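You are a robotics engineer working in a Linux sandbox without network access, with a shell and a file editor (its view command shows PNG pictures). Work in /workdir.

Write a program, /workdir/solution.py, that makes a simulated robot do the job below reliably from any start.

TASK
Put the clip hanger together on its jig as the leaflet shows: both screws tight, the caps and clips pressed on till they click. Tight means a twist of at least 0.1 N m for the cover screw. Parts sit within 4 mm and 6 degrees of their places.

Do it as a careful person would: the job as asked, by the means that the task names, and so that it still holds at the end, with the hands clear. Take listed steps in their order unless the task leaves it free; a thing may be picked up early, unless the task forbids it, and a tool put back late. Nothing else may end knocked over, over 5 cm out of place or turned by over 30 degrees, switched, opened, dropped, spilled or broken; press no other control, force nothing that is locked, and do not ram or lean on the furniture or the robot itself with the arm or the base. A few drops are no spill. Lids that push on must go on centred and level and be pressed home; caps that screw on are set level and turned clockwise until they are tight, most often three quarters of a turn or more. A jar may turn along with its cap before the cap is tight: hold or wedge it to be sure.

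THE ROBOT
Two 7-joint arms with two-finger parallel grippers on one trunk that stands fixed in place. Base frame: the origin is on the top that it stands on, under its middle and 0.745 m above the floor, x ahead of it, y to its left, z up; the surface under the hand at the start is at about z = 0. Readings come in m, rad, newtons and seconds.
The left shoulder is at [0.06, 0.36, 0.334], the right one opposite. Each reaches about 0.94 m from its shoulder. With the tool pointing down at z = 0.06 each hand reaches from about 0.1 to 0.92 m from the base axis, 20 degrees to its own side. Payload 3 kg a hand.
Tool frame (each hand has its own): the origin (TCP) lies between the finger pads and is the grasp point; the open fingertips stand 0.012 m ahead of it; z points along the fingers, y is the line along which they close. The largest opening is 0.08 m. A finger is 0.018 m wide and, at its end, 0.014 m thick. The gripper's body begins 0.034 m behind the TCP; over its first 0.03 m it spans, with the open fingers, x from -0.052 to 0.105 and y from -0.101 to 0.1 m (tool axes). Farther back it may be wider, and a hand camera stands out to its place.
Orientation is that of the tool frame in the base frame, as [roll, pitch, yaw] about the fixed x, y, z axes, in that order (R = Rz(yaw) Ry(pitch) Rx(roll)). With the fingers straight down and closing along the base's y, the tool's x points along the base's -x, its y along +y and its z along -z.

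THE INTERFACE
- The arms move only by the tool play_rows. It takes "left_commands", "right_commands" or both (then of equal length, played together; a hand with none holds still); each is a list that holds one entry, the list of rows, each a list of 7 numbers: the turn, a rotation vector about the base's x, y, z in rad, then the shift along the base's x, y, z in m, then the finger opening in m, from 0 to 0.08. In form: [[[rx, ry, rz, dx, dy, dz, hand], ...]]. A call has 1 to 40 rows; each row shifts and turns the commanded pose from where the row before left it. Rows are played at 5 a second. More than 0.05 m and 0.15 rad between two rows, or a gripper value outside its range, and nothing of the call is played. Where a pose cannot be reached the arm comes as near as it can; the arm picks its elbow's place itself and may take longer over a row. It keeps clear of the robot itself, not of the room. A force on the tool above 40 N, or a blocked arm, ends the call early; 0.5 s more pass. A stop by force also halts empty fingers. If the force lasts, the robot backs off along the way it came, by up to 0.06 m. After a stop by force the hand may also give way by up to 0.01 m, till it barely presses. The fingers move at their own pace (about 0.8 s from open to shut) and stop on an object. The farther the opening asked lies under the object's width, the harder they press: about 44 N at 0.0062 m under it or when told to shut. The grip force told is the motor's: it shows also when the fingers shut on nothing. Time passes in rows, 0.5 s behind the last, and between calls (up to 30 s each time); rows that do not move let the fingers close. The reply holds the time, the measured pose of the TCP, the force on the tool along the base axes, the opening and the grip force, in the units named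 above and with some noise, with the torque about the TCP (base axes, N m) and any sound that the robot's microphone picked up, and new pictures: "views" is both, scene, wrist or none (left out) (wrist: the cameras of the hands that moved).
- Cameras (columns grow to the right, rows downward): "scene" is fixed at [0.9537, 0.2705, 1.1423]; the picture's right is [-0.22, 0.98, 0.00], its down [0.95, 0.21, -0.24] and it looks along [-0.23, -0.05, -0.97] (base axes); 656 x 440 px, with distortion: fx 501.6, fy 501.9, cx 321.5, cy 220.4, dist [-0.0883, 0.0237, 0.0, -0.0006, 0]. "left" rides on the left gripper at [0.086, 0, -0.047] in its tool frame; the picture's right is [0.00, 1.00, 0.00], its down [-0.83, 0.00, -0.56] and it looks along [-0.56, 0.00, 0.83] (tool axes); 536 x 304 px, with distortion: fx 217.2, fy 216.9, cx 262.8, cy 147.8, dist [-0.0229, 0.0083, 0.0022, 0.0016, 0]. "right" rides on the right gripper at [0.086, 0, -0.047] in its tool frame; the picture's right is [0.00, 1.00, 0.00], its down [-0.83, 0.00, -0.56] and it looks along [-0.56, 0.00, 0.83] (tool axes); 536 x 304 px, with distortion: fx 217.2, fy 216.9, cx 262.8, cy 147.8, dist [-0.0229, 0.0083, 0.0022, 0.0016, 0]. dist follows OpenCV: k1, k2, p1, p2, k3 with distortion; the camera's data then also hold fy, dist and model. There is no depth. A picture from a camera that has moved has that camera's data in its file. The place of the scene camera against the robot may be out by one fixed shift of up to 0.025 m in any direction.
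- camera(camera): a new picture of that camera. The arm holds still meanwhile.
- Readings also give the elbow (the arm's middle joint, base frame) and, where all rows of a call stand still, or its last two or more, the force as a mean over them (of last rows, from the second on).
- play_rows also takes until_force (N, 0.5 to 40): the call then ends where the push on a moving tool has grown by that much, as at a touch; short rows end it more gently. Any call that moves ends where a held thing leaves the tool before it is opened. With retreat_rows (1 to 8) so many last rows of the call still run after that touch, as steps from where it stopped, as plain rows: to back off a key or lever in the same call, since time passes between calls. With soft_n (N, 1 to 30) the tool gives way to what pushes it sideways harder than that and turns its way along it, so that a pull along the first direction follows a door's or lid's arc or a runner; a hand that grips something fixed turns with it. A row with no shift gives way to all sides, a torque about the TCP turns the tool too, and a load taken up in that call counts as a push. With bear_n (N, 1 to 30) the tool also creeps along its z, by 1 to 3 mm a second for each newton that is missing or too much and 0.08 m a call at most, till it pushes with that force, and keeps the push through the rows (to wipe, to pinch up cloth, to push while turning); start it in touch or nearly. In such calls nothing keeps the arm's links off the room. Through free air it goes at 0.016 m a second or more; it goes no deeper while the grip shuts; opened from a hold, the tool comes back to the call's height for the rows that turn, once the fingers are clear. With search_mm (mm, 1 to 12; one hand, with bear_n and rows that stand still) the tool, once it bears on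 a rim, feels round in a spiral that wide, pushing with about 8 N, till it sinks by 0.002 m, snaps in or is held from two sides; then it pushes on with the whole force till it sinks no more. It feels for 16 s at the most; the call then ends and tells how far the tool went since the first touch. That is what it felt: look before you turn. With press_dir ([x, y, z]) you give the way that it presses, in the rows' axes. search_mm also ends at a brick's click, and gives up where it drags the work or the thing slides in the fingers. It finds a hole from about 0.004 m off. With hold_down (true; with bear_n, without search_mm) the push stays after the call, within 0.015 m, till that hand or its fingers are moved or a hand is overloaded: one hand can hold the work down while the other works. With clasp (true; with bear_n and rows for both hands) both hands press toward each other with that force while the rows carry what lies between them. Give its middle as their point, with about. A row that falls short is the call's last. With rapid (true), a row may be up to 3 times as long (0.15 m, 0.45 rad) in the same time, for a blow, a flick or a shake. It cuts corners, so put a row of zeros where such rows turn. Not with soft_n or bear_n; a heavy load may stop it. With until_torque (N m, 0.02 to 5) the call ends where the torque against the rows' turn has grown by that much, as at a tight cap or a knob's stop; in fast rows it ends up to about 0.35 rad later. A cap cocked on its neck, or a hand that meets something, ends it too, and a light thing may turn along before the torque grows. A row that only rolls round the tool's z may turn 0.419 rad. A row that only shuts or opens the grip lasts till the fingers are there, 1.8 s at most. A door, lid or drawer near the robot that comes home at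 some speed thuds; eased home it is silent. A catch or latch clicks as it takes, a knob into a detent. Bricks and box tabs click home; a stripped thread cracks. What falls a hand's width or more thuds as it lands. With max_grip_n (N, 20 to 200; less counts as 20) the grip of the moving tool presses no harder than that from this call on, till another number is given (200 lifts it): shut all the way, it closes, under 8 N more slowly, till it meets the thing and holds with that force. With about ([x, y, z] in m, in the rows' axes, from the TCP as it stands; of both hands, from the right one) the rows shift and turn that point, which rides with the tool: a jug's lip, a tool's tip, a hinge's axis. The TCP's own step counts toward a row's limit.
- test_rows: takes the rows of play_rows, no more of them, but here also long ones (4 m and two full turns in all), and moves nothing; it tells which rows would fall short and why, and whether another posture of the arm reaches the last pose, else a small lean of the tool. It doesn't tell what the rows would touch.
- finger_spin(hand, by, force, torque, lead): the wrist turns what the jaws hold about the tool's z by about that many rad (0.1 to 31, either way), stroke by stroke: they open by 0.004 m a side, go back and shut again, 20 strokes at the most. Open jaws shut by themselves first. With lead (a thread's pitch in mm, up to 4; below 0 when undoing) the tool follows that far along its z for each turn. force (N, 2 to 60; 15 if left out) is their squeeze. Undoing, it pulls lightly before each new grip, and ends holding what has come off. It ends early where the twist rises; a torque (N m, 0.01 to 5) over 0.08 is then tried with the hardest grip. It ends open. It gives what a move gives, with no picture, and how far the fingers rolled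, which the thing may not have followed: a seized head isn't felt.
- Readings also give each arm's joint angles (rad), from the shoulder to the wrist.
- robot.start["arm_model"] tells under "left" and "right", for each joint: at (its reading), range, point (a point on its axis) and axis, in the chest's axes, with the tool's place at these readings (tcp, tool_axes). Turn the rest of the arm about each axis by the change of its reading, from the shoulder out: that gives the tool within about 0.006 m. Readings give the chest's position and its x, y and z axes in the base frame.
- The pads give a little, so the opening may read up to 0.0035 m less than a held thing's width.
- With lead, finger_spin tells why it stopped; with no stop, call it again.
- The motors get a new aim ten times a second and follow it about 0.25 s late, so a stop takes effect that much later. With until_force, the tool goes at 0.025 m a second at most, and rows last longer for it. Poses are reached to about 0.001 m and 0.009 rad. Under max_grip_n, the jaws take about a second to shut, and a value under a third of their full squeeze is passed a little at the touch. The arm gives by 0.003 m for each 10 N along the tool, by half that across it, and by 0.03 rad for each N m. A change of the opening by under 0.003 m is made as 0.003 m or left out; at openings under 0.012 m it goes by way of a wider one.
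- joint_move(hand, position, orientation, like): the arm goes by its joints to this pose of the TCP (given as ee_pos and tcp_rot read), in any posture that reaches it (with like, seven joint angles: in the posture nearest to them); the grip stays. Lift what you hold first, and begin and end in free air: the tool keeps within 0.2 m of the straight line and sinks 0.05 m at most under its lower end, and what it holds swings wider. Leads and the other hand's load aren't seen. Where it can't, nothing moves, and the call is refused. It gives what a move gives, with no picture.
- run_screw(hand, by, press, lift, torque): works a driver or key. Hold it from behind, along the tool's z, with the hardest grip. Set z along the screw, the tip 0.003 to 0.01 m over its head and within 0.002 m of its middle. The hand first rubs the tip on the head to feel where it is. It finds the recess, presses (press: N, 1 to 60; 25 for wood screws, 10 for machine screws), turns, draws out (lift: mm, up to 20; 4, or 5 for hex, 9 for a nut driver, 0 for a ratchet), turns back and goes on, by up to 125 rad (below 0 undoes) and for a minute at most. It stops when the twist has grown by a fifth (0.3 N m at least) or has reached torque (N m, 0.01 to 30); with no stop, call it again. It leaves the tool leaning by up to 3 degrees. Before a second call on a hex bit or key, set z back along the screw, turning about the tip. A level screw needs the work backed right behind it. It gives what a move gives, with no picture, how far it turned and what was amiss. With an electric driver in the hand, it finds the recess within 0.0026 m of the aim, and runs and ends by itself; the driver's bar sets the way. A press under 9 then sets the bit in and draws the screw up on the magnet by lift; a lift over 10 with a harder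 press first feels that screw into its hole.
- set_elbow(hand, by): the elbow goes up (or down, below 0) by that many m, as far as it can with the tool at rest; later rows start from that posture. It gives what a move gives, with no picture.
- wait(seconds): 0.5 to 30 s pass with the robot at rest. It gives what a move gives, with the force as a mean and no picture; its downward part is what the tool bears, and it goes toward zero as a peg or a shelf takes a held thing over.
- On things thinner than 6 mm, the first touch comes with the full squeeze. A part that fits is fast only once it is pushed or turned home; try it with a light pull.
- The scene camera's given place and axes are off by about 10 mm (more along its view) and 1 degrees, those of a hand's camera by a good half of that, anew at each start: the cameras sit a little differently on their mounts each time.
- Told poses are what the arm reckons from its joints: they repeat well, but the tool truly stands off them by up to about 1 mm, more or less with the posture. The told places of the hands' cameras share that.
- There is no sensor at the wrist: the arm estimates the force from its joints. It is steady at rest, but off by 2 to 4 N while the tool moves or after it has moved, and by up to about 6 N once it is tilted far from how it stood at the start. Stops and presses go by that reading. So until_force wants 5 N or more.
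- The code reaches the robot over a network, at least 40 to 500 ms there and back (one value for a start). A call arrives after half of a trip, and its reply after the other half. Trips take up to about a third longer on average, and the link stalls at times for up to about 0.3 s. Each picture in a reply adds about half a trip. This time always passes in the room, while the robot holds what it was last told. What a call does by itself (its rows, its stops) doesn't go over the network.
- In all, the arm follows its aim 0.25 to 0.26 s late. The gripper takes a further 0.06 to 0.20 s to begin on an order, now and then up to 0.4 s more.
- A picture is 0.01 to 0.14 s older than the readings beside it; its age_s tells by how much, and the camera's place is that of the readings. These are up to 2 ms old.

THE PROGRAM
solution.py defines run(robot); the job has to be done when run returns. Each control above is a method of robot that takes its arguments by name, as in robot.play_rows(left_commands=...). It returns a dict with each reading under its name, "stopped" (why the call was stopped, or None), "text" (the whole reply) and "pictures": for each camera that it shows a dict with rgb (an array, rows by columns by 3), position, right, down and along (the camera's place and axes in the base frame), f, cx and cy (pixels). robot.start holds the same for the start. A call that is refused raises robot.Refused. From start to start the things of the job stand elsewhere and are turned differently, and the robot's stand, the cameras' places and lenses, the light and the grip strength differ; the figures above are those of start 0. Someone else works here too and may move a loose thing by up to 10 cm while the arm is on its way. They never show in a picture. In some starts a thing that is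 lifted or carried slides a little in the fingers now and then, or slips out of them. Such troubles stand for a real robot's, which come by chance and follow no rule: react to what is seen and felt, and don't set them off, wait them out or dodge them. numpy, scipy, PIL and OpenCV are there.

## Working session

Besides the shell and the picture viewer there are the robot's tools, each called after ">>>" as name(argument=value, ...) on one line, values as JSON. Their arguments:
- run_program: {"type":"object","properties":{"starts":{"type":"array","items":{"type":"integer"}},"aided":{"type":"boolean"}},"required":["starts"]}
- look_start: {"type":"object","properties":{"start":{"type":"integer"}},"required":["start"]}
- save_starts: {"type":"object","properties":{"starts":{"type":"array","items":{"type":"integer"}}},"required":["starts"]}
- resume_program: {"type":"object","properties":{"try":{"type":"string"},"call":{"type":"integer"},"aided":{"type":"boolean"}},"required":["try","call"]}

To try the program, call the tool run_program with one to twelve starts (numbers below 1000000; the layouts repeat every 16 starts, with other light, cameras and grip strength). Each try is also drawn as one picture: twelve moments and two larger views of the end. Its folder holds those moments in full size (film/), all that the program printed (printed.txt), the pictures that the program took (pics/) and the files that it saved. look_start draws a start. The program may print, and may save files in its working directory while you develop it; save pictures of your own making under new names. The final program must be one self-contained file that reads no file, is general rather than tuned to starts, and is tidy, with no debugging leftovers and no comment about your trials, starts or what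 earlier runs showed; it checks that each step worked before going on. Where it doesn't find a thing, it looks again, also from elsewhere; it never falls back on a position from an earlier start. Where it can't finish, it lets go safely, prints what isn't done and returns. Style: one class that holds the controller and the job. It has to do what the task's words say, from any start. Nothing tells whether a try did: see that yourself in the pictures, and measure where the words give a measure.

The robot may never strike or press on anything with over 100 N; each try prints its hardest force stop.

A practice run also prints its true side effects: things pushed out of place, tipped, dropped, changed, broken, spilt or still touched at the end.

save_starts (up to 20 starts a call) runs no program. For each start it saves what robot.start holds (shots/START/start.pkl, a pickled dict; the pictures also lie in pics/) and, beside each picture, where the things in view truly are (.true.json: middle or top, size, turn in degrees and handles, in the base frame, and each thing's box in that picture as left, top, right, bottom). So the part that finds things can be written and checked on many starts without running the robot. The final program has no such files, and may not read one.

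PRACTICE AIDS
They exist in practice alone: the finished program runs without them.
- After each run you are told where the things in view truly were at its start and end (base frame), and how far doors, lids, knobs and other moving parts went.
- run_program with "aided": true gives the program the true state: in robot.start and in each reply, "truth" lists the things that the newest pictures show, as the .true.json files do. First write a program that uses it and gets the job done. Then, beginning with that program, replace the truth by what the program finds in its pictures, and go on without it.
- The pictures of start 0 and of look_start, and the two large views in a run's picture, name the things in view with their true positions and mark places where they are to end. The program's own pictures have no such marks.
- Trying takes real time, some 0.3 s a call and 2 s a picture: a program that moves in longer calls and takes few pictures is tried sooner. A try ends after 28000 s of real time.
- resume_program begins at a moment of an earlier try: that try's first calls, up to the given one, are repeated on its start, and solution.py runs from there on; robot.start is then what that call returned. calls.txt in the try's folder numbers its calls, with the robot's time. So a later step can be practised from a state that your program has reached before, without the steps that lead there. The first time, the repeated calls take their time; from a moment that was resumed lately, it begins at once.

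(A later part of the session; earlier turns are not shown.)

```bash
cd /workdir; cat src/d_vision.py
```

```text
RED = np.float32([1, 0, 0])
YELLOW = np.float32([0.7, 0.7, -1.4])
TINTS = {"bar": np.float32([2, -2, 0])}


def colours(rgb, cast):
    """Maps from 0 to 1 of the work's colours in a picture with this colour cast."""
    rgb = cv2.GaussianBlur(rgb, (0, 0), 0.7) + 4
    warm = np.log(rgb[..., 0] / rgb[..., 1]) - cast[0]
    yellow = np.log(rgb[..., 1] / rgb[..., 2]) - cast[1]
    light = rgb.mean(2)
    warm = np.maximum(warm, 0.19 * ramp(rgb[..., 0], 240, 255) * ramp(yellow, 0.15, 0.3) - (rgb[..., 0] < 240))
    brass = ramp(yellow - 2 * warm + ramp(rgb[..., 1], 220, 245), 0.12, 0.26) * ramp(warm, -0.1, -0.04)
    brass *= ramp(yellow, 0.2, 0.35) * ramp(light, 25, 40)
    brown = ramp(1.2 * warm - yellow, -0.06, 0.03)
    wood = np.float32(ramp(warm, 0.04, 0.11) * ramp(yellow, 0.14, 0.26) * ramp(light, 25, 45) * (1 - brown))
    maps = {"green": ramp(-warm, 0.08, 0.16) * ramp(yellow, 0.03, 0.1) * ramp(light, 15, 25),
            "wood": wood * (1 - brass),
            "brass": brass,
            "wire": cv2.morphologyEx(wood, cv2.MORPH_TOPHAT, np.ones((7, 7))),
            "brown": brown * ramp(warm, 0.1, 0.22) * ramp(-warm, -0.8, -0.65),
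            "red": ramp(warm - yellow, 0.3, 0.45) * ramp(light, 15, 25),
            "print": ramp(-warm, 0.0, 0.06) * ramp(yellow, 0.04, 0.1),
            "grey": ramp(-np.hypot(warm, yellow), -0.16, -0.08)}
    return {name: np.float32(image) for name, image in maps.items()}


def cast_of(rgb):
    """The colour cast of a picture, from its greyest pixels."""
    rgb = cv2.blur(rgb, (3, 3)).reshape(-1, 3) + 4
    chroma = -np.diff(np.log(rgb[(rgb.mean(1) > 55) & (rgb.mean(1) < 200)]))
    cast = np.zeros(2)
    for reach in (0.22, 0.12, 0.06):
        cast = np.median(chroma[norm(chroma - cast, axis=1) < reach], axis=0)
    return cast


def masked(view, things, margin):
    """The view without the pixels that show these things, or lie within about margin mm of them."""
    clear = view.clear.copy()
    for thing in things:
        distance = norm(apply(thing.pose, thing.model.middle) - view.pose[:3, 3])
        grown = min(int(2 * margin * view.matrix[0, 0] / distance), 60)
        for prism in thing.model.prisms:
            hull = shadow(view, apply(thing.pose, prism))
            cv2.fillConvexPoly(clear, hull, 0)
            cv2.polylines(clear, [hull], True, 0, grown + 1)
    return SimpleNamespace(**{**vars(view), "clear": clear})


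def plane(centre, reach, cell, z):
    """A square grid of points on the level plane at height z; x grows with the column and y with the row."""
    steps = np.arange(-reach, reach + cell, cell)
    return np.stack(np.broadcast_arrays(centre[0] + steps[None], centre[1] + steps[:, None], z), -1)


def match(flat, template, grid, yaws):
    """Slides and turns a template over a map on a grid; returns the best score and its pose."""
    middle = (len(template) - 1) / 2
    trials = []
    for yaw in yaws:
        turned = cv2.warpAffine(template, cv2.getRotationMatrix2D((middle, middle), -yaw, 1), template.shape)
        _, score, _, (column, row) = cv2.minMaxLoc(cv2.filter2D(flat, -1, turned, borderType=cv2.BORDER_CONSTANT))
        trials.append((score, frame(*grid[row, column, :2], 0, yaw)))
    return best_of(trials)


def stencil(outlines, cell, band=6.0, slack=2.0):
    """A template that is positive inside the outlines and negative in a band around them; a perfect fit gives 1."""
    fine = cell / 3
    half = 3 * int((max(norm(outline, axis=1).max() for outline in outlines) + slack + band) / cell + 2) + 1
    inside = np.zeros((2 * half + 1,) * 2, np.uint8)
    for outline in outlines:
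        cv2.fillPoly(inside, [np.round((np.array(outline) / fine + half) * 16).astype(np.int32)], 1, shift=4)
    away = ndimage.distance_transform_edt(1 - inside) * fine
    around = (away > slack) & (away <= slack + band)
    weights = np.float32(0.5 * inside / inside.sum() - 0.5 * around / around.sum())
    return 9 * cv2.resize(weights, None, fx=1 / 3, fy=1 / 3, interpolation=cv2.INTER_AREA)


def evidence(view, kind):
    return np.minimum(sum(view.maps[colour] for colour in MODELS[kind].colours), 1)


def mosaic(views, images, grid):
    """The images laid out on the grid; where they overlap, the one that looks straight down counts most."""
    total, weights = 0, 1e-9
    for view, image in zip(views, images):
        pixels = project(view, grid)
        steepness = (view.pose[2, 3] / norm(grid - view.pose[:3, 3], axis=2)) ** 8
        weight = np.float32(steepness * (sample(view.clear, pixels) > 0.99))
        total, weights = total + weight * sample(image, pixels), weights + weight
    return np.float32(total / weights)


def gradient(image):
    return np.dstack([cv2.Scharr(np.float32(image), -1, *axis) / 32 for axis in ((1, 0), (0, 1))])


def slopes(rgb, clear):
    """The direction in which a picture gets darker, fading out where it is nearly even."""
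    field = -gradient(cv2.GaussianBlur(np.log(rgb[..., 2] + rgb[..., 0] + 20), (0, 0), 0.9))
    return np.float32(field / np.hypot(norm(field, axis=2), 0.04)[..., None] * clear[..., None])


def spot_colour(views, kind, centre, reach, floor, cell, yaws=None):
    """The likeliest pose of a part that lies at the height floor, by its colour, after its score."""
    part = MODELS[kind]
    images = [2 * evidence(view, kind) - 1 for view in views]
    grid = plane(centre, reach + part.size / 2, cell, floor)
    flat = np.minimum(*(mosaic(views, images, grid + (0, 0, z)) for z in part.levels))
    template = stencil([np.array(outline) - part.middle[:2] for outline in part.face], cell)
    if yaws is None:
        yaws = np.linspace(0, part.turn, int(part.turn * part.size / cell / 200) + 1, endpoint=False)
    score, pose = match(flat, template, grid, yaws)
    return score, pose @ shift(*-part.middle[:2], floor)


def spot_clip(view, centre, reach, floor):
    """The likeliest pose of a clip, by how much darker it gets all round its grey top, after its score."""
    part, cell = MODELS["clip"], 1.25
    grid = plane(centre, reach + part.size / 2, cell, floor + part.levels[1])
    pixels = project(view, grid)
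    grey = cv2.dilate(sample(view.maps["grey"], pixels), np.ones((3, 3)))
    seen = cv2.erode(np.float32(sample(view.clear, pixels) > 0.99), np.ones((5, 5)))
    field = slopes(np.abs(sample(view.rgb, pixels)), seen * grey)
    outflow = gradient(field[..., 0])[..., 0] + gradient(field[..., 1])[..., 1]
    outline = np.array(part.face[0]) - part.middle[:2]
    inside = np.maximum(stencil([outline], cell), 0)
    template = inside / inside.max() * cell / cv2.arcLength(np.float32(outline), True)
    score, pose = match(outflow, template, grid, range(0, 180, 5))
    return score, pose @ shift(*-part.middle[:2], floor)


def spot_screw(view, centre, reach, floor):
    """The likeliest place of a screw, as a small grey speck on a bright ground, after its score."""
    grid = plane(centre, reach + 20, 1.0, floor + 6)
    pixels = project(view, grid)
    seen = np.float32(sample(view.clear, pixels) > 0.99)
    rgb, grey = sample(view.rgb, pixels), cv2.dilate(sample(view.maps["grey"], pixels), np.ones((5, 5)))
    bright = max(np.percentile(view.rgb[..., 2], 75), 50)
    field = gradient(cv2.GaussianBlur(rgb[..., 2] / bright, (0, 0), 1.0))
    x, y = np.moveaxis(field, 2, 0) * cv2.erode(seen, np.ones((7, 7))) * grey
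    a, b, c = (cv2.GaussianBlur(product, (0, 0), 4.0) for product in (x * x, x * y, y * y))
    strength = np.sqrt(np.maximum((a + c) / 2 - np.hypot((a - c) / 2, b), 0))
    lit = cv2.blur((rgb.max(2) > 0.45 * bright) * seen, (41, 41)) / np.maximum(cv2.blur(seen, (41, 41)), 0.1)
    _, score, _, (column, row) = cv2.minMaxLoc(strength * ramp(lit, 0.45, 0.6))
    return 10 * score, shift(*grid[row, column, :2], floor) @ LYING


def silhouette(view, part, pose):
    """Edge samples, in the part's frame, along its outline as the camera sees it."""
    eye = apply(inv(pose), view.pose[:3, 3])
    hulls, samples = [], []
    for prism in part.prisms:
        pixels = np.float32(project(view, apply(pose, prism)))
        ring = cv2.convexHull(pixels, returnPoints=False).ravel()
        hulls.append(pixels[ring])
        for a, b in zip(ring, np.roll(ring, -1)):
            tangent = unit(prism[b] - prism[a])
            normal = unit(np.cross(tangent, prism[a] - eye))
            normal *= np.sign(normal @ (prism[a] - prism.mean(0)))
            count = min(round(norm(pixels[b] - pixels[a]) / 4 + 0.2), 40)
            samples += [[*(prism[a] + (k + 0.5) / count * (prism[b] - prism[a])), *normal, *tangent] for k in range(count)]
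    samples = np.array(samples).reshape(-1, 9)
    beside = project(view, apply(pose, samples[:, :3] + 0.8 * samples[:, 3:6]))
    return samples[[all(cv2.pointPolygonTest(hull, tuple(pixel), False) < 0 for hull in hulls) for pixel in beside]]


def flanks(view, part, pose):
    """Edge samples, in the part's frame, along both sides of its rods as the camera sees them."""
    eye = apply(inv(pose), view.pose[:3, 3])
    samples = []
    for a, b, radius in part.rods:
        along = unit(np.subtract(b, a))
        for point in np.linspace(a, b, max(int(norm(np.subtract(b, a)) / 4), 2) + 2)[1:-1]:
            normal = unit(np.cross(along, point - eye))
            samples += [[*(point + side * radius * normal), *(side * normal), *along] for side in (-1, 1)]
    return np.array(samples)


def layers_of(view, kind, pose):
    """What fit needs to find a part in a view."""
    part = MODELS[kind]
    layers = [(view, view.rgb @ TINTS.get(kind, RED), part.edges)]
    return layers + [(view, view.rgb @ YELLOW, flanks(view, part, pose))] if part.rods else layers


def traced(view, edges, pose):
    """The pixels of edge samples, with the directions along the edge and outward across it."""
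    pixels, ahead, outside = (project(view, apply(pose, edges[:, :3] + step))
                              for step in (0, 0.2 * edges[:, 6:], 0.2 * edges[:, 3:6]))
    along = unit(ahead - pixels)
    across = along[:, ::-1] * [1, -1]
    return pixels, along, across * np.sign(((outside - pixels) * across).sum(1))[:, None]


def search(views, edges, poses, reach, step):
    """Tries the poses at level shifts up to reach; returns the one whose edges show best."""
    offsets = plane((0, 0), reach, step, 0).reshape(-1, 3)
    fields = [slopes(view.rgb, view.clear) for view in views]
    trials = []
    for pose in poses:
        scores = np.zeros(len(offsets))
        for view, field in zip(views, fields):
            pixels = project(view, apply(pose, edges[:, :3]) + offsets[:, None])
            scores += (sample(field, pixels) * traced(view, edges, pose)[2]).sum((1, 2))
        trials.append((scores.max(), shift(*offsets[scores.argmax()]) @ pose))
    return best_of(trials)[1]


def find_edges(view, image, edges, pose, reach):
    """Seeks each edge sample, bright inside and dark outside, within reach pixels along its normal.

    Returns the pixels found, the normals in the picture, the contrast and whether the sample is in sight.
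    """
    pixels, along, across = traced(view, edges, pose)
    steps = np.arange(-reach - 0.75, reach + 0.76, 0.25)
    line = pixels[:, None] + steps[:, None] * across[:, None]
    profile = sum(sample(image, line + side * along[:, None], cv2.INTER_CUBIC) for side in (-0.7, 0, 0.7)) / 3
    fall = profile[:, :-4] - profile[:, 4:]
    peaks = np.where((fall[:, 1:-1] >= fall[:, :-2]) & (fall[:, 1:-1] >= fall[:, 2:]), fall[:, 1:-1], 0)
    index = (peaks * (1 - 0.4 * (steps[3:-3] / reach) ** 2)).argmax(1)
    rows = np.arange(len(edges))
    before, top, after = (fall[rows, index + k] for k in range(3))
    offset = steps[3:-3][index] + np.clip(0.125 * (before - after) / np.minimum(before - 2 * top + after, -1e-6),
                                          -0.25, 0.25)
    seen = sample(view.clear, line).min(1) > 0.99
    return pixels + offset[:, None] * across, across, peaks[rows, index] * seen, seen


def misfit(view, edges, pose, found):
    """How many pixels each edge that was found lies from where the pose puts it."""
    pixels, across, contrast, _ = found
    return ((project(view, apply(pose, edges[:, :3])) - pixels) * across).sum(1)[contrast > 4]


def fit(layers, pose, spread, reaches):
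    """Refines a pose by edges; layers holds triples of a view, an image of it and the edge samples to seek there.

    spread tells how far each of the pose's six numbers may be off, along the thing's own axes.
    Returns the pose and the share of the edges in sight that agree with it.
    """
    spread = np.array(spread, float)
    x = np.zeros(6)
    for reach in reaches:
        found = [find_edges(view, image, edges, pose @ nudge(np.eye(4), x), reach) for view, image, edges in layers]

        def residuals(x):
            trial = pose @ nudge(np.eye(4), x)
            return np.concatenate([misfit(view, edges, trial, each) for (view, _, edges), each in zip(layers, found)]
                                  + [x / spread])

        x = least_squares(residuals, x, loss="cauchy", f_scale=0.25 * max(reach, 2), x_scale=spread, max_nfev=10).x
    errors = np.abs(residuals(x)[:-6])
    return pose @ nudge(np.eye(4), x), ramp(-errors, -1.3, -0.3).sum() / max(sum(seen.sum() for *_, seen in found), 8)


def calibrate(views, guesses, rough):
    """Fits the camera's error on its mount and the jig's place to pictures of the jig's blocks."""
    edges = MODELS["jig"].edges
    spread = np.array([6, 6, 10, 1, 1, 1, 20, 20, 5.0])
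    found = []
    for view, guess in zip(views, guesses):
        own, _ = fit([(view, view.rgb @ RED, edges)], guess, (30, 30, 10, 3, 3, 5), (5, 3, 2, 1.5))
        found.append(find_edges(view, view.rgb @ RED, edges, own, 1.5))

    def jig_at(x):
        return rough @ frame(x[6], x[7], 0, x[8])

    def residuals(x):
        for view in views:
            view.pose = view.told @ nudge(np.eye(4), x[:6])
        return np.concatenate([misfit(view, edges, jig_at(x), each) for view, each in zip(views, found)]
                              + [0.5 * x / spread])

    x = np.zeros(9)
    for loss in ("linear", "soft_l1"):
        x = least_squares(residuals, x, loss=loss, f_scale=0.3, x_scale=spread).x
    return nudge(np.eye(4), x[:6]), jig_at(x), np.median(np.abs(residuals(x)))


def find_leaflet(views, jig):
    """Finds the leaflet on its stand, somewhere behind the jig, by the green panels on its paper."""
    spots = np.array([(u, v) for u in range(-203, 204, 14) for v in range(4, 270, 12)], float)
    inside = np.any([[cv2.pointPolygonTest(np.float32(panel), tuple(spot), False) > 0 for spot in spots]
                     for panel in PANELS], axis=0)
    weights = np.where(inside, 1 / inside.sum(), -1 / (~inside).sum())
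    face = np.c_[spots[:, 0], spots[:, 1] * 0.5, 6 + spots[:, 1] * 0.866]
    maps = [cv2.GaussianBlur(view.maps["print"] * view.clear, (0, 0), 1.5) for view in views]
    best = jig @ shift(0, 270)
    for reach, step, turn in ((360, 12, 6), (18, 4, 1.5), (6, 2, 0.5)):
        steps = np.arange(-reach, reach + 1, step)
        offsets = np.array([(x, y, 0) for x in steps for y in steps if abs(y) < 200], float)
        trials = []
        for yaw in turn * np.arange(-6, 7):
            points = apply(best, offsets[:, None] + apply(spin(z=yaw), face))
            scores = sum(sample(image, project(view, points)) @ weights for view, image in zip(views, maps))
            trials.append((scores.max(), best @ frame(*offsets[scores.argmax()], yaw)))
        score, best = best_of(trials)
    return score, best


def spot(views, kind, centre, reach, floor):
    """The likeliest pose of a part within reach of the centre, after its score."""
    if MODELS[kind].colours:
        cell = np.clip(reach / 200, 1.0, 3.0) if MODELS[kind].size < 200 else 2.0 + (reach > 200)
        return spot_colour(views, kind, centre, reach, floor, cell)
    finder = spot_clip if kind == "clip" else spot_screw
    return best_of([finder(view, *((centre, reach) if reach < 330 else (view.pose[:2, 3], 330)), floor)
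                    for view in views])


def refine(views, kind, pose, spread):
    """A part's exact pose from a rough one, and the share of its edges that agree with it."""
    part = MODELS[kind]
    share = 0
    if part.colours:
        images = [100 * cv2.GaussianBlur(evidence(view, kind), (0, 0), 0.8) for view in views]
        for reaches in ((9, 6), (4, 2)):
            pose, share = fit([(view, image, silhouette(view, part, pose)) for view, image in zip(views, images)],
                              pose, spread, reaches)
    if part.edges is not None:
        pose, share = fit([layer for view in views for layer in layers_of(view, kind, pose)], pose, spread, (4, 2.5, 1.5))
    return pose, share


def detail(image):
    return cv2.GaussianBlur(image, (0, 0), 1.6) - cv2.GaussianBlur(image, (0, 0), 4.6)


def screw_likeness(flat, ray, yaw):
    """How much each place of a map, half a mm to a cell, looks like a bright screw in its own dark shade."""
    pose, half = spin(z=yaw) @ LYING, 32

    def drawn(prisms):
        mask = np.zeros((2 * half + 1,) * 2, np.uint8)
        for points in (apply(pose, prism) for prism in prisms):
            outline = points[:, :2] - (points[:, 2:] - LYING_AXIS) * ray[:2] / ray[2]
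            cv2.fillConvexPoly(mask, cv2.convexHull(np.int32(16 * (2 * outline + half))), 1, shift=4)
        return mask

    body = drawn(MODELS["screw"].prisms)
    recess = drawn([[(x, y, 15) for x, y in disc(0, 0, 9)]] if ray @ pose[:3, 2] < 0 else [])
    window = np.float32(cv2.distanceTransform(1 - body, cv2.DIST_L2, 5) < 8)
    template = detail(np.float32(ramp(cv2.distanceTransform(body, cv2.DIST_L2, 5), 0.6, 4.2) * (1 - recess / 2))) * window
    energy = cv2.matchTemplate(flat * flat, window, cv2.TM_CCORR) + 0.05 * window.sum()
    return cv2.matchTemplate(flat, template / norm(template), cv2.TM_CCORR) / np.sqrt(energy)


def refine_screw(views, middle, floor):
    """The pose of a screw that lies near the middle, after how well it matches."""
    grid = plane(middle, 25, 0.5, floor + LYING_AXIS + 1.6)
    rays = [np.r_[middle[:2], floor + LYING_AXIS] - view.pose[:3, 3] for view in views]
    flats = []
    for view in views:
        pixels = project(view, grid)
        flat = detail(np.log(sample(view.rgb, pixels, cv2.INTER_CUBIC).mean(2).clip(0) + 20)) * sample(view.clear, pixels)
        flats.append(flat / np.hypot(flat, 0.08))
    yaw = 0
    for changes in (range(0, 360, 12), range(-9, 10, 3)):
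        trials = []
        for change in changes:
            likeness = np.mean([screw_likeness(flat, ray, yaw + change) for flat, ray in zip(flats, rays)], axis=0)
            _, score, _, (column, row) = cv2.minMaxLoc(likeness)
            trials.append((score, grid[row + 32, column + 32, :2], yaw + change))
        score, place, yaw = best_of(trials)
    return score, frame(*place, floor, yaw) @ LYING


def patch(view, pose, points):
    """The picture's brightness at points in a thing's frame, and whether nearly all of them are in sight."""
    pixels = project(view, apply(pose, points))
    return sample(view.rgb, pixels, cv2.INTER_CUBIC).mean(-1).clip(0) + 5, sample(view.clear, pixels).mean() > 0.9


def darkness(views, pose):
    """How dark a brass plate is where the cover has its outer holes and the yoke has pins, from 0 to 1."""
    trials = [(-np.inf, 0)]
    for view in views:
        patches = [patch(view, pose, plane((x, 0), 7, 0.5, 4)) for x in (-46, 46)]
        if all(seen for _, seen in patches):
            trials.append((-norm(view.pose[:3, 3] - pose[:3, 3]),
                           1 - np.mean([np.percentile(light, 3) / np.median(light) for light, _ in patches])))
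    return best_of(trials)[1]


def jaw_sign(view, pose):
    """Above zero if a clip has its jaw where its pose puts it, below zero if at the other end.

    The jaw's half is the shorter one, and from the side it shows a dark band over a bright line.
    """
    eye = apply(inv(pose), view.pose[:3, 3])
    rises = []
    for low in (-37, -5):
        light, seen = patch(view, pose, np.array([[(np.sign(eye[0]) * 12, low + y, z) for y in range(23)]
                                                  for z in np.arange(12, 0, -0.5)]))
        profile = np.log(np.median(light, axis=1))
        rises.append((profile - np.minimum.accumulate(profile)).max() if seen else np.nan)
    offsets = np.linspace(-3, 3, 61)
    light, seen = patch(view, pose, np.array([[(x, y - 10, 14) for x in range(-8, 9)] for y in offsets]))
    groove = offsets[ndimage.gaussian_filter1d(light.mean(1), 4).argmin()] * seen
    aside = abs(eye[0]) > 12 + eye[2] / 5
    return aside * np.nan_to_num(rises[0] - rises[1]) - 0.5 * groove * (abs(groove) < 2.5)
```

```bash
cd /workdir; cat src/e_robot.py src/f_plan.py
```

```text
class Assembler:
    """The controller and the job.

    A hand's pose is that of its upright frame: the origin is the grasp point, z points back along the fingers,
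    y is the closing line and the camera is on the side of -x.
    """

    def __init__(self, robot):
        self.robot = robot
        self.reply = robot.start
        self.arms = robot.start["arm_model"]
        self.chest = 1000 * np.array(robot.start["chest position"])
        self.aim = {hand: self.hand(hand) for hand in HANDS}
        self.opening = dict.fromkeys(HANDS, WIDE)
        self.mount = {camera: np.eye(4) for camera in HANDS + ("scene",)}
        self.cast = {camera: cast_of(picture["rgb"].astype(np.float32))
                     for camera, picture in robot.start["pictures"].items()}
        self.held = dict.fromkeys(HANDS)
        self.things = [self.thing("base", shift(*self.shoulder(hand)[:2])) for hand in HANDS]
        self.ceiling = 275.0
        self.jig = None
        self.clicked = False

    # ------------------------------------------------------------ readings

    def call(self, control, **arguments):
        self.reply = getattr(self.robot, control)(**arguments)
        self.clicked |= any(sound in str(self.reply.get("heard")) for sound in ("snap", "click"))
        return self.reply

    def hand(self, hand):
        pose = shift(*1000 * np.array(self.reply[hand + "_ee_pos"]))
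        pose[:3, :3] = Rotation.from_euler("xyz", self.reply[hand + "_tcp_rot"]).as_matrix()
        return pose @ DOWN

    def width(self, hand):
        return 1000 * self.reply[hand + "_gripper_width"]

    def force(self, hand):
        return np.array(self.reply[hand + "_contact_force"])

    def view(self, camera, picture):
        told = shift(*1000 * np.array(picture["position"]))
        told[:3, :3] = Rotation.from_matrix(np.c_[picture["right"], picture["down"], picture["along"]]).as_matrix()
        view = SimpleNamespace(
            camera=camera, rgb=picture["rgb"].astype(np.float32), told=told, pose=told @ self.mount[camera],
            matrix=np.array([[picture["f"], 0, picture["cx"]], [0, picture.get("fy", picture["f"]), picture["cy"]],
                             [0, 0, 1]]),
            lens=np.array(picture.get("dist", np.zeros(5)), float), cast=self.cast[camera],
            clear=np.pad(np.ones(np.array(picture["rgb"].shape[:2]) - 4, np.float32), 2))
        view.maps = colours(view.rgb, view.cast)
        if camera in HANDS:
            view.hand, view.width = self.hand(camera), self.width(camera)
            self.mask_fingers(view, 0.5 if self.mount[camera][:3, 3].any() else 7.0)
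        return view

    @staticmethod
    def mask_fingers(view, margin):
        half = view.width / 2
        for side in (-1, 1):
            for levels in (((-TIP, 0, 14.5, 9), (9, 0, 15.5, 9.5)), ((9, 6, 15.5, 9.5), (34, 14, 30, 11))):
                corners = [(sx * (depth + margin), side * (half + y), z - margin)
                           for z, inner, outer, depth in levels for y in (inner - margin, outer + margin)
                           for sx in (-1, 1)]
                cv2.fillConvexPoly(view.clear, shadow(view, apply(view.hand, corners)), 0)

    def snap(self, hand):
        """A picture from the hand's camera, with the arm at rest."""
        self.play(hand, [self.aim[hand]] * 2, views="wrist")
        return self.view(hand, self.reply["pictures"][hand])

    # ------------------------------------------------------------ the arms

    def shoulder(self, hand):
        return self.chest + 1000 * np.array(self.arms[hand]["point"][0])

    def distance(self, hand, pose):
        return norm(pose[:2, 3] - self.shoulder(hand)[:2])

    def nearest(self, pose):
        return min(HANDS, key=lambda hand: self.distance(hand, pose))

    def bearing(self, hand, pose):
        """The direction from the shoulder to the pose."""
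        x, y, _ = pose[:3, 3] - self.shoulder(hand)
        return np.degrees(np.arctan2(y, x))

    def twist(self, hand, pose):
        """The hand's yaw, counted the way round that its wrist can go."""
        middle = self.bearing(hand, pose) + (-45 if hand == "left" else 45)
        return middle + wrap(yaw_of(pose) - middle)

    def links(self, hand, angles):
        """The hand's pose and the joints' points and axes at these joint angles."""
        arm = self.arms[hand]
        pose, points, axes = shift(*self.chest), [], []
        for point, axis, angle in zip(1000 * np.array(arm["point"]), unit(np.array(arm["axis"])), angles - arm["at"]):
            points.append(apply(pose, point))
            axes.append(pose[:3, :3] @ axis)
            joint = spin(*np.degrees(angle) * axis)
            joint[:3, 3] = point - joint[:3, :3] @ point
            pose = pose @ joint
        tool = shift(*1000 * np.array(arm["tcp"]))
        tool[:3, :3] = np.array(arm["tool_axes"]).T
        return pose @ tool @ DOWN, np.array(points), np.array(axes)

    def posture(self, hand, pose):
        """The joints' points with the elbow up and the hand at the pose, or None if that is hard on the arm."""
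        sign = self.arms[hand]["axis"][0][2]
        bearing = self.bearing(hand, pose)
        angles = np.array([np.radians(sign * bearing), 0.7, 0, 1.8, 0, 0.8,
                           np.radians(sign * (bearing - self.twist(hand, pose)))])
        free = [0, 1, 3, 4, 5, 6]
        for _ in range(16):
            now, points, axes = self.links(hand, angles)
            turn = cv2.Rodrigues(pose[:3, :3] @ now[:3, :3].T)[0].ravel()
            error = np.r_[(pose[:3, 3] - now[:3, 3]) / 300, turn]
            if norm(error) < 0.002:
                low, high = np.array(self.arms[hand]["range"]).T
                easy = angles[3] > 0.62 and abs(angles[4]) < 1.3
                return points if easy and np.all(np.minimum(angles - low, high - angles) > JOINT_MARGINS) else None
            jacobian = np.c_[np.cross(axes, now[:3, 3] - points) / 300, axes].T[:, free]
            step = jacobian.T @ np.linalg.solve(jacobian @ jacobian.T + 1e-4 * np.eye(6), error)
            angles[free] += step * min(1, 0.5 / np.abs(step).max())
        return None

    def line(self, hand, start, end, stride=25.0):
        """Poses from start to end, a row apart, turning the way round that the wrist can go."""
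        ends = np.array([np.r_[pose[:3, 3], turn_of(pose @ spin(z=-yaw_of(pose)))[:2], self.twist(hand, pose)]
                         for pose in (start, end)])
        span = ends[1] - ends[0]
        count = int(max(norm(span[:3]) / stride, (norm(span[3:5]) + abs(span[5])) / 8)) + 1
        return [shift(x, y, z) @ spin(a, b) @ spin(z=yaw)
                for x, y, z, a, b, yaw in np.linspace(*ends, count + 1)[1:]]

    def play(self, hand, poses, opening=None, **options):
        """Runs the hand through the poses; returns why it was stopped, or None."""
        if opening is not None:
            self.opening[hand] = float(np.clip(opening, 0, WIDE))
        for first in range(0, len(poses), 40):
            track = [self.aim[hand]] + poses[first:first + 40]
            steps = [gap(a, b) for a, b in zip(track, track[1:])]
            rows = [[*map(float, np.radians(step[3:])), *map(float, step[:3] / 1000), self.opening[hand] / 1000]
                    for step in steps]
            reply = self.call("play_rows", **{hand + "_commands": [rows]}, **options)
            short = any(key.startswith(hand + " hand out of reach") for key in reply)
            astray = np.abs(gap(track[-1], self.hand(hand))).max() > 1.8
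            self.aim[hand] = self.hand(hand) if reply["stopped"] or astray else track[-1]
            if reply["stopped"] or short:
                return reply["stopped"] or "out of reach"
        return None

    def move(self, hand, pose, stride=25.0, **options):
        return self.play(hand, self.line(hand, self.aim[hand], pose, stride), **options)

    def raise_elbow(self, hand):
        if abs(self.reply[hand + "_joint angles"][2]) > 0.3:
            self.call("set_elbow", hand=hand, by=0.3)

    def unwind(self, hand):
        """Rolls the hand back from wherever the wrist has spun it."""
        roll = np.degrees(self.reply[hand + "_joint angles"][6]) * self.arms[hand]["axis"][0][2]
        angles = np.linspace(0, roll, int(abs(roll) / 8) + 2)[1:]
        self.play(hand, [self.aim[hand] @ spin(z=angle) for angle in angles])

    # ------------------------------------------------------------ keeping clear

    @staticmethod
    def thing(kind, pose):
        return SimpleNamespace(kind=kind, pose=pose, model=MODELS[kind], fitted=False, misses=[])

    @staticmethod
    def heights(things):
        """A map of how high the things stand, one mm to a cell."""
        prisms = [apply(thing.pose, prism) for thing in things for prism in thing.model.prisms]
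        heights = np.zeros((2000, 1400), np.float32)
        for prism in sorted(prisms, key=lambda prism: prism[:, 2].max()):
            hull = cv2.convexHull(np.int32(16 * (prism[:, :2] - CORNER)))
            cv2.fillConvexPoly(heights, hull, prism[:, 2].max(), shift=4)
        return heights

    def lying(self, without=None):
        """The known things that are in no hand."""
        apart = [held.thing for held in self.held.values() if held] + [without]
        return [thing for thing in self.things if not any(thing is other for other in apart)]

    def relief(self, without=None):
        """The height of all that lies about: as it is, and widened by 2, 7 and 12 mm."""
        heights = np.maximum(self.heights(self.lying(without)), self.ceiling)
        return {margin: cv2.dilate(heights, np.ones((2 * margin + 1,) * 2)) for margin in (0, 2, 7, 12)}

    @staticmethod
    def height_at(heights, points):
        column, row = np.clip(np.round(points[..., :2] - CORNER).astype(int), 0, (1399, 1999)).T
        return heights[row, column].T

    def depth(self, heights, points, floor=0.0):
        """How far the deepest of the points lies in the relief; below zero, how far it is above it."""
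        return (np.maximum(self.height_at(heights, points), floor) - points[:, 2]).max()

    @staticmethod
    def fingers(opening):
        return np.array([(x, side * (opening / 2 + y), z) for side in (-1, 1) for x in np.linspace(-9, 9, 5)
                         for y, z in ((0, -TIP), (5, -TIP), (10, -TIP), (14, -TIP), (16, 9), (22, 17), (28, 25))])

    def bulk(self, hand, pose):
        """Points on the gripper's body and the arm, or None if the pose is out of easy reach."""
        joints = self.posture(hand, pose)
        if joints is None:
            return None
        balls = [(apply(pose, (0, 0, 207)), 55), (joints[4], 75)]
        balls += [(centre, 70) for a, b in ((1, 3), (3, 4)) for centre in np.linspace(joints[a], joints[b], 15)]
        points = np.vstack([centre + radius * BALL for centre, radius in balls])
        return np.vstack([apply(pose, BODY), points[norm(points[:, :2] - joints[0, :2], axis=1) > 120]])

    def is_clear(self, hand, pose, relief, margin=4.0):
        bulk = self.bulk(hand, pose)
        return bulk is not None and self.depth(relief[7], bulk) < -margin

    def way(self, hand, stops, relief):
        """The poses of the lowest clear way through the stops, and its cost."""
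        poses = stops[:1] + [pose for a, b in zip(stops, stops[1:]) for pose in self.line(hand, a, b)]
        held = self.held[hand]
        low = self.fingers(self.opening[hand])
        if held:
            low = np.vstack([low, apply(held.pose, held.thing.model.skin)])
        floor = 0 if len(poses) < 5 else 20 if held else 45
        heights, cost = [], len(poses)
        for pose in poses:
            bulk = self.bulk(hand, pose)
            if bulk is None:
                bulk, cost = apply(pose, BODY), cost + 50
            lift = max(self.depth(relief[12], apply(pose, low), floor) + 8, self.depth(relief[12], bulk) + 8, 0)
            heights.append(pose[2, 3] + lift)
            cost += lift / (20 if held else 100)
        raised = [shift(z=min(height, 400) - pose[2, 3]) @ pose
                  for pose, height in zip(poses, ndimage.maximum_filter1d(heights, 3))]
        corners = stops[:1] + raised + stops[-1:]
        return cost, [pose for a, b in zip(corners, corners[1:]) for pose in self.line(hand, a, b, 40)]

    def travel(self, hand, goal, opening=None):
        """Takes the hand to the goal, over or round everything known; returns why it was stopped, or None.

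        The elbow sinks as the hand turns, so it is raised again after each part of the turn.
        """
        if opening is not None:
            self.opening[hand] = opening
        self.raise_elbow(hand)
        start, relief = self.aim[hand], self.relief()
        cost, poses = self.way(hand, [start, goal], relief)
        direct = self.line(hand, start, goal)
        if cost > 2 * len(direct) + 15:
            for radius in (120, 240):
                for x, y in arc(0, 0, radius, range(0, 360, 60)):
                    other = self.way(hand, [start, shift(x, y) @ direct[len(direct) // 2], goal], relief)
                    cost, poses = min((cost, poses), other, key=lambda way: way[0])
        turned = np.cumsum([norm(gap(a, b)[3:]) for a, b in zip([start] + poses, poses)])
        legs = turned // (turned[-1] / (turned[-1] // 65 + 1) + 0.01)
        for leg in np.unique(legs):
            stopped = self.play(hand, [pose for pose, own in zip(poses, legs) if own == leg])
            if stopped:
                return stopped
            self.raise_elbow(hand)
        return None

    def viewpoint(self, hand, point, distance, yaw, pitch=20.0):
        """A clear pose from which the hand's camera looks at the point, as near to the wish as can be."""
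        relief = self.relief()
        changes = sorted((abs(turn) / 45 + abs(tip) / 12 + farther / 30, turn, tip, farther)
                         for turn in range(-180, 180, 30) for tip in range(-50, 21, 10) for farther in range(0, 241, 30))
        for _, turn, tip, farther in changes:
            pose = shift(*point) @ spin(z=yaw + turn) @ spin(y=pitch + tip) @ shift(*-LENS - SIGHT * (distance + farther))
            if self.depth(relief[12], apply(pose, self.fingers(self.opening[hand])), 15) < -8:
                if self.is_clear(hand, pose, relief, 10):
                    return pose
        return None
```

```bash
cd /workdir; cat src/g_survey.py src/h_pick.py
```

```text
    # ------------------------------------------------------------ finding things

    def park(self, hand):
        if norm(gap(self.aim[hand], PARKS[hand])[:3]) > 30:
            self.travel(hand, PARKS[hand])

    def look(self, hand, point, distance, yaw, pitch=20.0):
        """A list with the hand's view of the point; it is empty if the point can't be looked at."""
        self.park(HANDS[1 - HANDS.index(hand)])
        if not self.held[hand]:
            self.opening[hand] = WIDE
        pose = self.viewpoint(hand, point, distance, yaw, pitch)
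        if pose is None:
            return []
        self.travel(hand, pose)
        return [self.snap(hand)]

    def look_on_jig(self, hand, x, y, distance, yaw=0.0, pitch=20.0, z=PLATE_TOP):
        return self.look(hand, apply(self.jig.pose, (x, y, z)), distance, yaw_of(self.jig.pose) - 90 + yaw, pitch)

    @staticmethod
    def spot_jig(view, rough, turns=(0,)):
        """The jig's pose in a view, after its score; an uncalibrated camera may put it above or under the table."""
        yaws = [yaw_of(rough) + turn + change for turn in turns for change in range(-4, 5, 2)]
        return best_of([spot_colour([view], "jig", rough[:2, 3], 40, z, 2.0, yaws) for z in range(-36, 37, 6)])

    def find_jig(self):
        """Finds the jig by its green plate, and which way it faces by its blocks; returns the views taken."""
        _, plate = best_of([spot_colour([self.view(camera, picture)], "plate", (550, 0), 600, 0, 3.0)
                            for camera, picture in self.reply["pictures"].items()])
        for x, y in [plate[:2, 3]] + [(x, y) for y in (100, 400, -150) for x in (650, 400)]:
            for view in self.look("left", (x, y, 0), 370, 0, 25):
                _, plate = spot_colour([view], "plate", (x, y), 300, 0, 3.0)
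                score, pose = self.spot_jig(view, plate, (0, 180))
                if score > 0.4:
                    self.jig = self.thing("jig", frame(*pose[:2, 3], 0, yaw_of(pose)))
                    self.things.append(self.jig)
                    return [view]
        raise RuntimeError("the jig was not found")

    def note_tall_things(self, views):
        """Notes where the leaflet and the screwdriver stand, so that the hands can go low."""
        self.things = [thing for thing in self.things if thing.kind not in ("leaflet", "screwdriver")]
        for view in views:
            view.pose = view.told @ self.mount[view.camera]
        score, pose = find_leaflet([masked(view, [self.jig], 15) for view in views], self.jig.pose)
        if score > 0.1:
            self.things.append(self.thing("leaflet", pose))
        score, pose = best_of([spot([view], "screwdriver", view.pose[:2, 3], 450, 0) for view in views])
        if score > 0.33:
            self.things.append(self.thing("screwdriver", pose))
        self.ceiling = 0.0

    def calibrate(self, hand):
        """Measures how the hand's camera sits on its mount, from pictures of the jig."""
        if hand == "left":
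            plan = [(0, 0, 230, 0, 30), (110, -20, 150, 0, 20), (-110, -20, 150, 0, 20), (-60, 0, 170, -80, 30),
                    (0, 0, 170, -170, 5), (60, 0, 170, 80, 0), (0, 0, 120, -10, 0)]
        else:
            plan = [(-70, 0, 230, 0, 10), (-130, -20, 150, 0, 10), (20, 0, 150, 0, 10), (-70, 0, 170, -60, 0),
                    (-70, 0, 170, 100, 25), (-70, 0, 170, 190, 25), (-50, 0, 130, 40, 0)]
        for turn in (0, 20, -20):
            views = [view for x, y, distance, yaw, pitch in plan
                     for view in self.look_on_jig(hand, x, y, distance, yaw + turn, pitch)]
            guesses = [self.spot_jig(view, self.jig.pose)[1] for view in views]
            mount, pose, error = calibrate(views, guesses, self.jig.pose)
            if error < 0.6:
                self.mount[hand] = mount
                return pose
        raise RuntimeError(f"the {hand} camera could not be calibrated")

    def prepare(self):
        """Finds the jig, calibrates the cameras and finds all that lies round the jig."""
        views = self.find_jig()
        for hand, side in zip(HANDS, (1, -1)):
            views += self.look_on_jig(hand, side * 420, 100, 370, 0, 25)
            views += self.look_on_jig(hand, side * 120, 250, 350, 180, 10, z=80)
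        self.note_tall_things(views)
        self.calibrate("right")
        self.jig.pose = self.calibrate("left")
        self.note_tall_things(views)
        self.survey()

    def hide_others(self, view, kind, thing=None, work=True):
        """The view without the known things that could be taken for a part of this kind, the work included or not."""
        grounds = [] if "wood" in MODELS[kind].colours else ["board"]
        others = [other for other in self.things if other is not thing and other.kind not in grounds + ["jig"]
                  and (work or not other.fitted or other.kind == kind)]
        if kind in ("board", "left arm", "right arm"):
            return masked(masked(view, others, 2), [SimpleNamespace(pose=self.jig.pose, model=MODELS["blocks"])], 2)
        if kind in ("screw", "clip"):
            return masked(masked(view, others, 6), [SimpleNamespace(pose=self.jig.pose, model=MODELS["blocks"])], 3)
        return masked(view, others, 2)

    def floors(self, kind, pose, doubt=0.0):
        """The heights on which a part may lie there: those of the table, the board, the jig's plate or the work."""
        points = np.vstack([apply(pose, MODELS[kind].skin) + (x, y, 0) for x, y in arc(0, 0, doubt, range(0, 360, 90))])
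        heights = self.height_at(self.heights([thing for thing in self.things if thing.kind in ("jig", "board")]), points)
        floors = {0.0 if height < 4 else 8.0 if height < 10 or 16.9 < height < 19 else PLATE_TOP for height in heights}
        floors |= set(self.height_at(self.heights([thing for thing in self.things if thing.fitted]), points).round()) - {0}
        return sorted(floors | {18.0} if 8 in floors and kind in ("cover", "yoke") else floors)

    def seek(self, views, kind, centre, reach, thing=None):
        """The rough pose of the thing, or of another part of its kind than those known, or None."""
        views = [self.hide_others(view, kind, thing) for view in views]
        if not views:
            return None
        score, pose = spot(views, kind, centre, reach, 0 if thing is None else min(thing.pose[2, 3], 18))
        if kind != "board":
            middle = apply(pose, MODELS[kind].middle)
            score, pose = best_of([spot(views, kind, middle, 15, floor) for floor in self.floors(kind, pose)])
        return pose if score > SURE.get(kind, 0.52) else None

    def note_board(self, views):
        pose = self.seek(views, "board", self.jig.pose[:2, 3], 620)
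        if pose is not None:
            views = [view for view in views if norm(view.pose[:2, 3] - pose[:2, 3]) < 260]
            poses = [pose @ spin(z=turn + change) for turn in (0, 180) for change in (-1.5, 0, 1.5)]
            pose = search(views, MODELS["board"].edges, poses, 6, 1.0)
            self.things.append(self.thing("board", refine(views, "board", pose, LEVEL)[0]))

    def note_parts(self, views):
        for index, kind in enumerate(PARTS):
            if sum(thing.kind == kind for thing in self.things) > PARTS[:index].count(kind):
                continue
            pose = self.seek(views, kind, self.jig.pose[:2, 3], 620)
            if pose is not None:
                self.things.append(self.thing(kind, pose))
        plates = sorted((thing for thing in self.things if thing.kind in ("cover", "yoke") and not thing.fitted),
                        key=lambda thing: darkness(views, thing.pose))
        if len(plates) == 2:
            for thing, kind in zip(plates, ("yoke", "cover")):
                thing.kind, thing.model = kind, MODELS[kind]

    def survey(self):
        """Looks the table over, from other sides if need be, till every loose part is found."""
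        for shifted, yaw in ((0, 0), (70, 50), (-70, -50)):
            views = [view for hand, side in zip(HANDS, (1, -1))
                     for x, y in ((140, -140), (140, 70), (140, 280), (430, 280), (430, 70), (430, -140))
                     for view in self.look_on_jig(hand, side * x + shifted, y + shifted / 2, 270, yaw, z=0)]
            self.things = [thing for thing in self.things if thing.fitted or thing.kind not in PARTS + ["board"]]
            self.note_board(views)
            self.note_parts(views)
            if sum(thing.kind in PARTS for thing in self.things) == len(PARTS):
                return

    # ------------------------------------------------------------ taking and carrying

    def holds(self, thing):
        """The ways to hold a thing, cheapest first: the hand's pose in its frame, with an opening and a cost."""
        holds = []
        for grip in thing.model.grips:
            penalty = 1.5 * sum(np.allclose(grip.pose, missed) for missed in thing.misses)
            for lean in grip.leans:
                for rise in (0, grip.slack / 2, grip.slack):
                    corner = 4 * np.sin(np.radians(abs(lean)))
                    pose = grip.pose @ shift(z=rise + corner) @ spin(y=lean) @ shift(-5 * np.sign(lean), 0, TIP)
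                    holds += [SimpleNamespace(grip=grip, pose=pose, width=grip.width, opening=min(grip.width + spare, WIDE),
                                              play=grip.play, suits=grip.cost < 1 and not lean,
                                              cost=grip.cost + abs(lean) / 10 + rise / 5 + 8 / spare + penalty)
                              for spare in (14, 7)]
        return sorted(holds, key=lambda hold: hold.cost)

    def has_room(self, pose, hold, relief):
        fingers = np.vstack([self.fingers(hold.opening), self.fingers(hold.width)])
        return self.depth(relief[2], apply(pose, fingers)) < 0 and self.depth(relief[7], apply(pose, BODY)) < -4

    def can_reach(self, hand, pose, relief):
        return self.is_clear(hand, pose, relief) and self.posture(hand, shift(z=45) @ pose) is not None

    def best_seat(self, hand, hold, seats, relief):
        """Of the seats on which the hand can fit a part that it holds so, the easiest for its wrist; or None."""
        seats = sorted(seats, key=lambda seat: abs(self.twist(hand, seat @ hold.pose) - self.bearing(hand, seat)))
        return next((seat for seat in seats if hold.suits and self.distance(hand, seat @ hold.pose) < 770
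                     and self.can_reach(hand, seat @ hold.pose, relief)), None)

    def plan(self, thing, seats, hands=HANDS, direct=False, relief=None):
        """The best way to take the thing, or None; seat is set if the hand can go on to fit it there."""
        relief = relief or self.relief(thing)
        best = None
        for hold in self.holds(thing):
            pose = thing.pose @ hold.pose
            if best and hold.cost >= best.cost or direct and not hold.suits or not self.has_room(pose, hold, relief):
                continue
            for hand in hands:
                if self.can_reach(hand, pose, relief):
                    seat = self.best_seat(hand, hold, seats, relief)
                    cost = hold.cost + 4 * (seat is None) + self.distance(hand, pose) / 1000
                    if (not best or cost < best.cost) and not (direct and seat is None):
                        best = SimpleNamespace(hand=hand, hold=hold, seat=seat, cost=cost)
        return best

    def measure(self, thing, pose, views):
        """A loose part's exact pose from a rough one, after the share of its edges that agree with it."""
        kind = thing.kind
        views = [self.hide_others(view, kind, thing, False) for view in views]
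        if kind == "screw":
            middle = apply(pose, thing.model.middle)
            return best_of([refine_screw(views, middle, floor) for floor in self.floors(kind, shift(*middle), 9)])
        if kind == "cap":
            pose, share = refine(views, kind, pose, LEVEL)
            return share, shift(*pose[:3, 3])
        pose, share = refine(views, kind, pose, FREE)
        floor = min(self.floors(kind, pose), key=lambda floor: abs(floor - pose[2, 3]))
        if kind != "hook" and tilt_of(pose) < (25 if kind == "bar" else 8) and abs(pose[2, 3] - floor) < 6:
            flat, flat_share = refine(views, kind, frame(*pose[:2, 3], floor, yaw_of(pose)), LEVEL)
            if flat_share > share - 0.1:
                return flat_share, flat
        return share, pose

    def inspect(self, hand, thing):
        """Looks closely at a loose part and notes how it lies; returns the views, none if it isn't there."""
        kind, middle = thing.kind, apply(thing.pose, thing.model.middle)
        yaw, pitch = self.bearing(hand, thing.pose), 20
        if kind in ACROSS:
            yaw, pitch = yaw + wrap(2 * (yaw_of(thing.pose) + ACROSS[kind] - yaw)) / 2, 0 if kind == "clip" else 20
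        views = self.look(hand, middle, NEAR.get(kind, 130), yaw, pitch)
        if kind == "screw" and views:
            views += self.look(hand, middle, 110, yaw_of(views[0].hand) + (-90 if hand == "left" else 90), 5)
        poses = [pose for pose in (self.seek(views, kind, middle, 60, thing), thing.pose) if pose is not None]
        share, pose = best_of([self.measure(thing, pose, views) for pose in poses]) if views else (0, None)
        if share < (0.5 if kind == "screw" else 0.55):
            return []
        thing.pose = pose
        if kind == "clip" and jaw_sign(views[0], pose) < 0:
            thing.pose = pose @ frame(0, -20, 0, 180)
        return views

    def find_again(self, hand, thing):
        """Seeks a part that is not where it was: first round that place, then on the whole table."""
        middle = apply(thing.pose, thing.model.middle)
        for turn in (0, 70):
            views = self.look(hand, middle, 280, self.bearing(hand, thing.pose) + turn)
            pose = self.seek(views, thing.kind, middle, 200, thing)
            if pose is not None:
                thing.pose = pose
                return
        self.survey()

    def set_fingers(self, hand, opening):
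        self.play(hand, [self.aim[hand]], opening)

    def ease(self, hand):
        """Takes the pressure off after a touch."""
        self.move(hand, shift(z=max(self.force(hand)[2], 0) / STIFFNESS) @ self.aim[hand])

    def pick(self, hand, thing, hold, views):
        """Grips the thing, if a last look finds it unmoved; returns whether it is in the hand."""
        planned = thing.pose @ hold.pose
        self.travel(hand, shift(z=45) @ planned, hold.opening)
        view = self.snap(hand)
        share, pose = self.measure(thing, thing.pose, [view])
        if share < 0.35 or norm((apply(pose, thing.model.middle) - apply(thing.pose, thing.model.middle))[:2]) > 8:
            return False
        _, thing.pose = self.measure(thing, pose, views + [view])
        goal = thing.pose @ hold.pose
        if norm(gap(planned, goal)[3:]) > 15:
            return False
        self.move(hand, shift(z=30) @ goal)
        if self.move(hand, goal, 4, until_force=8):
            self.ease(hand)
        x, _, z = (inv(goal) @ self.hand(hand))[:3, 3]
        if z < 2.5:
            self.set_fingers(hand, 0)
            if -hold.play - 2 < self.width(hand) - hold.width < hold.play and self.width(hand) > 1.5:
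                self.held[hand] = SimpleNamespace(thing=thing, width=self.width(hand),
                                                  pose=shift(-x, 0, -z) @ inv(hold.pose))
                return True
            self.set_fingers(hand, hold.opening)
        self.move(hand, shift(z=30) @ goal)
        return False

    def let_go(self, hand, spare=8.0):
        """Opens the fingers and lifts the hand off."""
        held, self.held[hand] = self.held[hand], None
        held.thing.pose = self.hand(hand) @ held.pose
        self.set_fingers(hand, max(held.width + spare, 14))
        self.move(hand, shift(z=30) @ self.aim[hand], 10)

    def is_holding(self, hand):
        """Whether the part is still in the hand; if not, it is noted as lying below."""
        held = self.held[hand]
        if held and abs(self.width(hand) - held.width) > min(2.5, held.width / 2):
            self.let_go(hand)
            held.thing.pose = frame(*held.thing.pose[:2, 3], 0, yaw_of(held.thing.pose))
        return self.held[hand] is not None

    def carry(self, hand, goal):
        """Takes the held part to the hand's goal; returns whether it arrived."""
        for _ in range(3):
            stopped = self.travel(hand, goal)
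            if not self.is_holding(hand) or not stopped:
                break
        return self.held[hand] is not None and not stopped

    def free_places(self, thing, relief):
        """Poses on and round the jig in which the thing would lie flat and clear, the handiest first."""
        now, rest = thing.pose, LYING if thing.kind == "screw" else shift(*-thing.model.middle[:2])
        spots = np.array([(x, y, 0) for x in range(-400, 401, 20) for y in range(-130, 211, 20)], float)
        places = []
        for yaw in range(0, 360, 30):
            points = spots[:, None] + apply(spin(z=yaw) @ rest, thing.model.skin)
            inside = np.all(np.abs(points[..., :2] - (0, 40)) < (430, 190), axis=(1, 2))
            low = self.height_at(relief[0], apply(self.jig.pose, points)).min(1)
            high = self.height_at(relief[12], apply(self.jig.pose, points)).max(1)
            for (x, y, _), floor in zip(spots[inside & (low == high)], low[inside & (low == high)]):
                pose = self.jig.pose @ frame(x, y, floor, yaw) @ rest
                if floor in (0, PLATE_TOP):
                    turn = abs(wrap(yaw_of(pose) - yaw_of(now)))
                    places.append((norm(pose[:2, 3] - now[:2, 3]) / 100 + turn / 90 + (floor == 0), pose))
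        return [pose for _, pose in sorted(places, key=lambda place: place[0])]

    def put_down(self, hand, pose):
        goal = pose @ inv(self.held[hand].pose)
        if self.carry(hand, shift(z=14) @ goal):
            if self.move(hand, shift(z=-4) @ goal, 2, until_force=6):
                self.ease(hand)
            self.let_go(hand)

    def ferry(self, hand, seats):
        """Lays the held part where a hand can take it in a way that suits its seat."""
        held, relief = self.held[hand], self.relief()
        kind, doubt = held.thing.kind, 12 if held.thing.kind == "screw" else 3
        fitters = [other for other in HANDS if self.distance(other, seats[0]) < 760]
        for pose in self.free_places(held.thing, relief):
            near = [other for other in fitters if self.distance(other, pose) < 730]
            if near and self.can_reach(hand, pose @ inv(held.pose), relief):
                landings = (self.thing(kind, nudge(pose, (0, 0, 0, 0, 0, turn))) for turn in (0, -doubt, doubt))
                if all(self.plan(landing, seats, near, True, relief) for landing in landings):
                    return self.put_down(hand, pose)
        self.put_down(hand, held.thing.pose)

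    def take(self, kind, seats):
        """Gets a loose part of this kind into a hand that can fit it; returns that hand and its seat."""
        for _ in range(12):
            loose = [thing for thing in self.things if thing.kind == kind and not thing.fitted]
            if not loose:
                self.survey()
                continue
            in_the_way = [thing for thing in loose if norm(gap(thing.pose, seats[0])[:2]) < 30]
            plans = [(self.plan(thing, seats), thing) for thing in in_the_way or loose]
            plan, thing = min(plans, key=lambda pair: pair[0].cost if pair[0] else np.inf)
            hand = plan.hand if plan else self.nearest(thing.pose)
            views = self.inspect(hand, thing)
            if not views:
                self.find_again(hand, thing)
                continue
            plan = self.plan(thing, seats, [hand])
            if not plan:
                continue
            if not self.pick(hand, thing, plan.hold, views):
                thing.misses.append(plan.hold.grip.pose)
            elif plan.seat is None:
                self.ferry(hand, seats)
            else:
                return hand, plan.seat
        raise RuntimeError(f"the {kind} could not be taken")
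```

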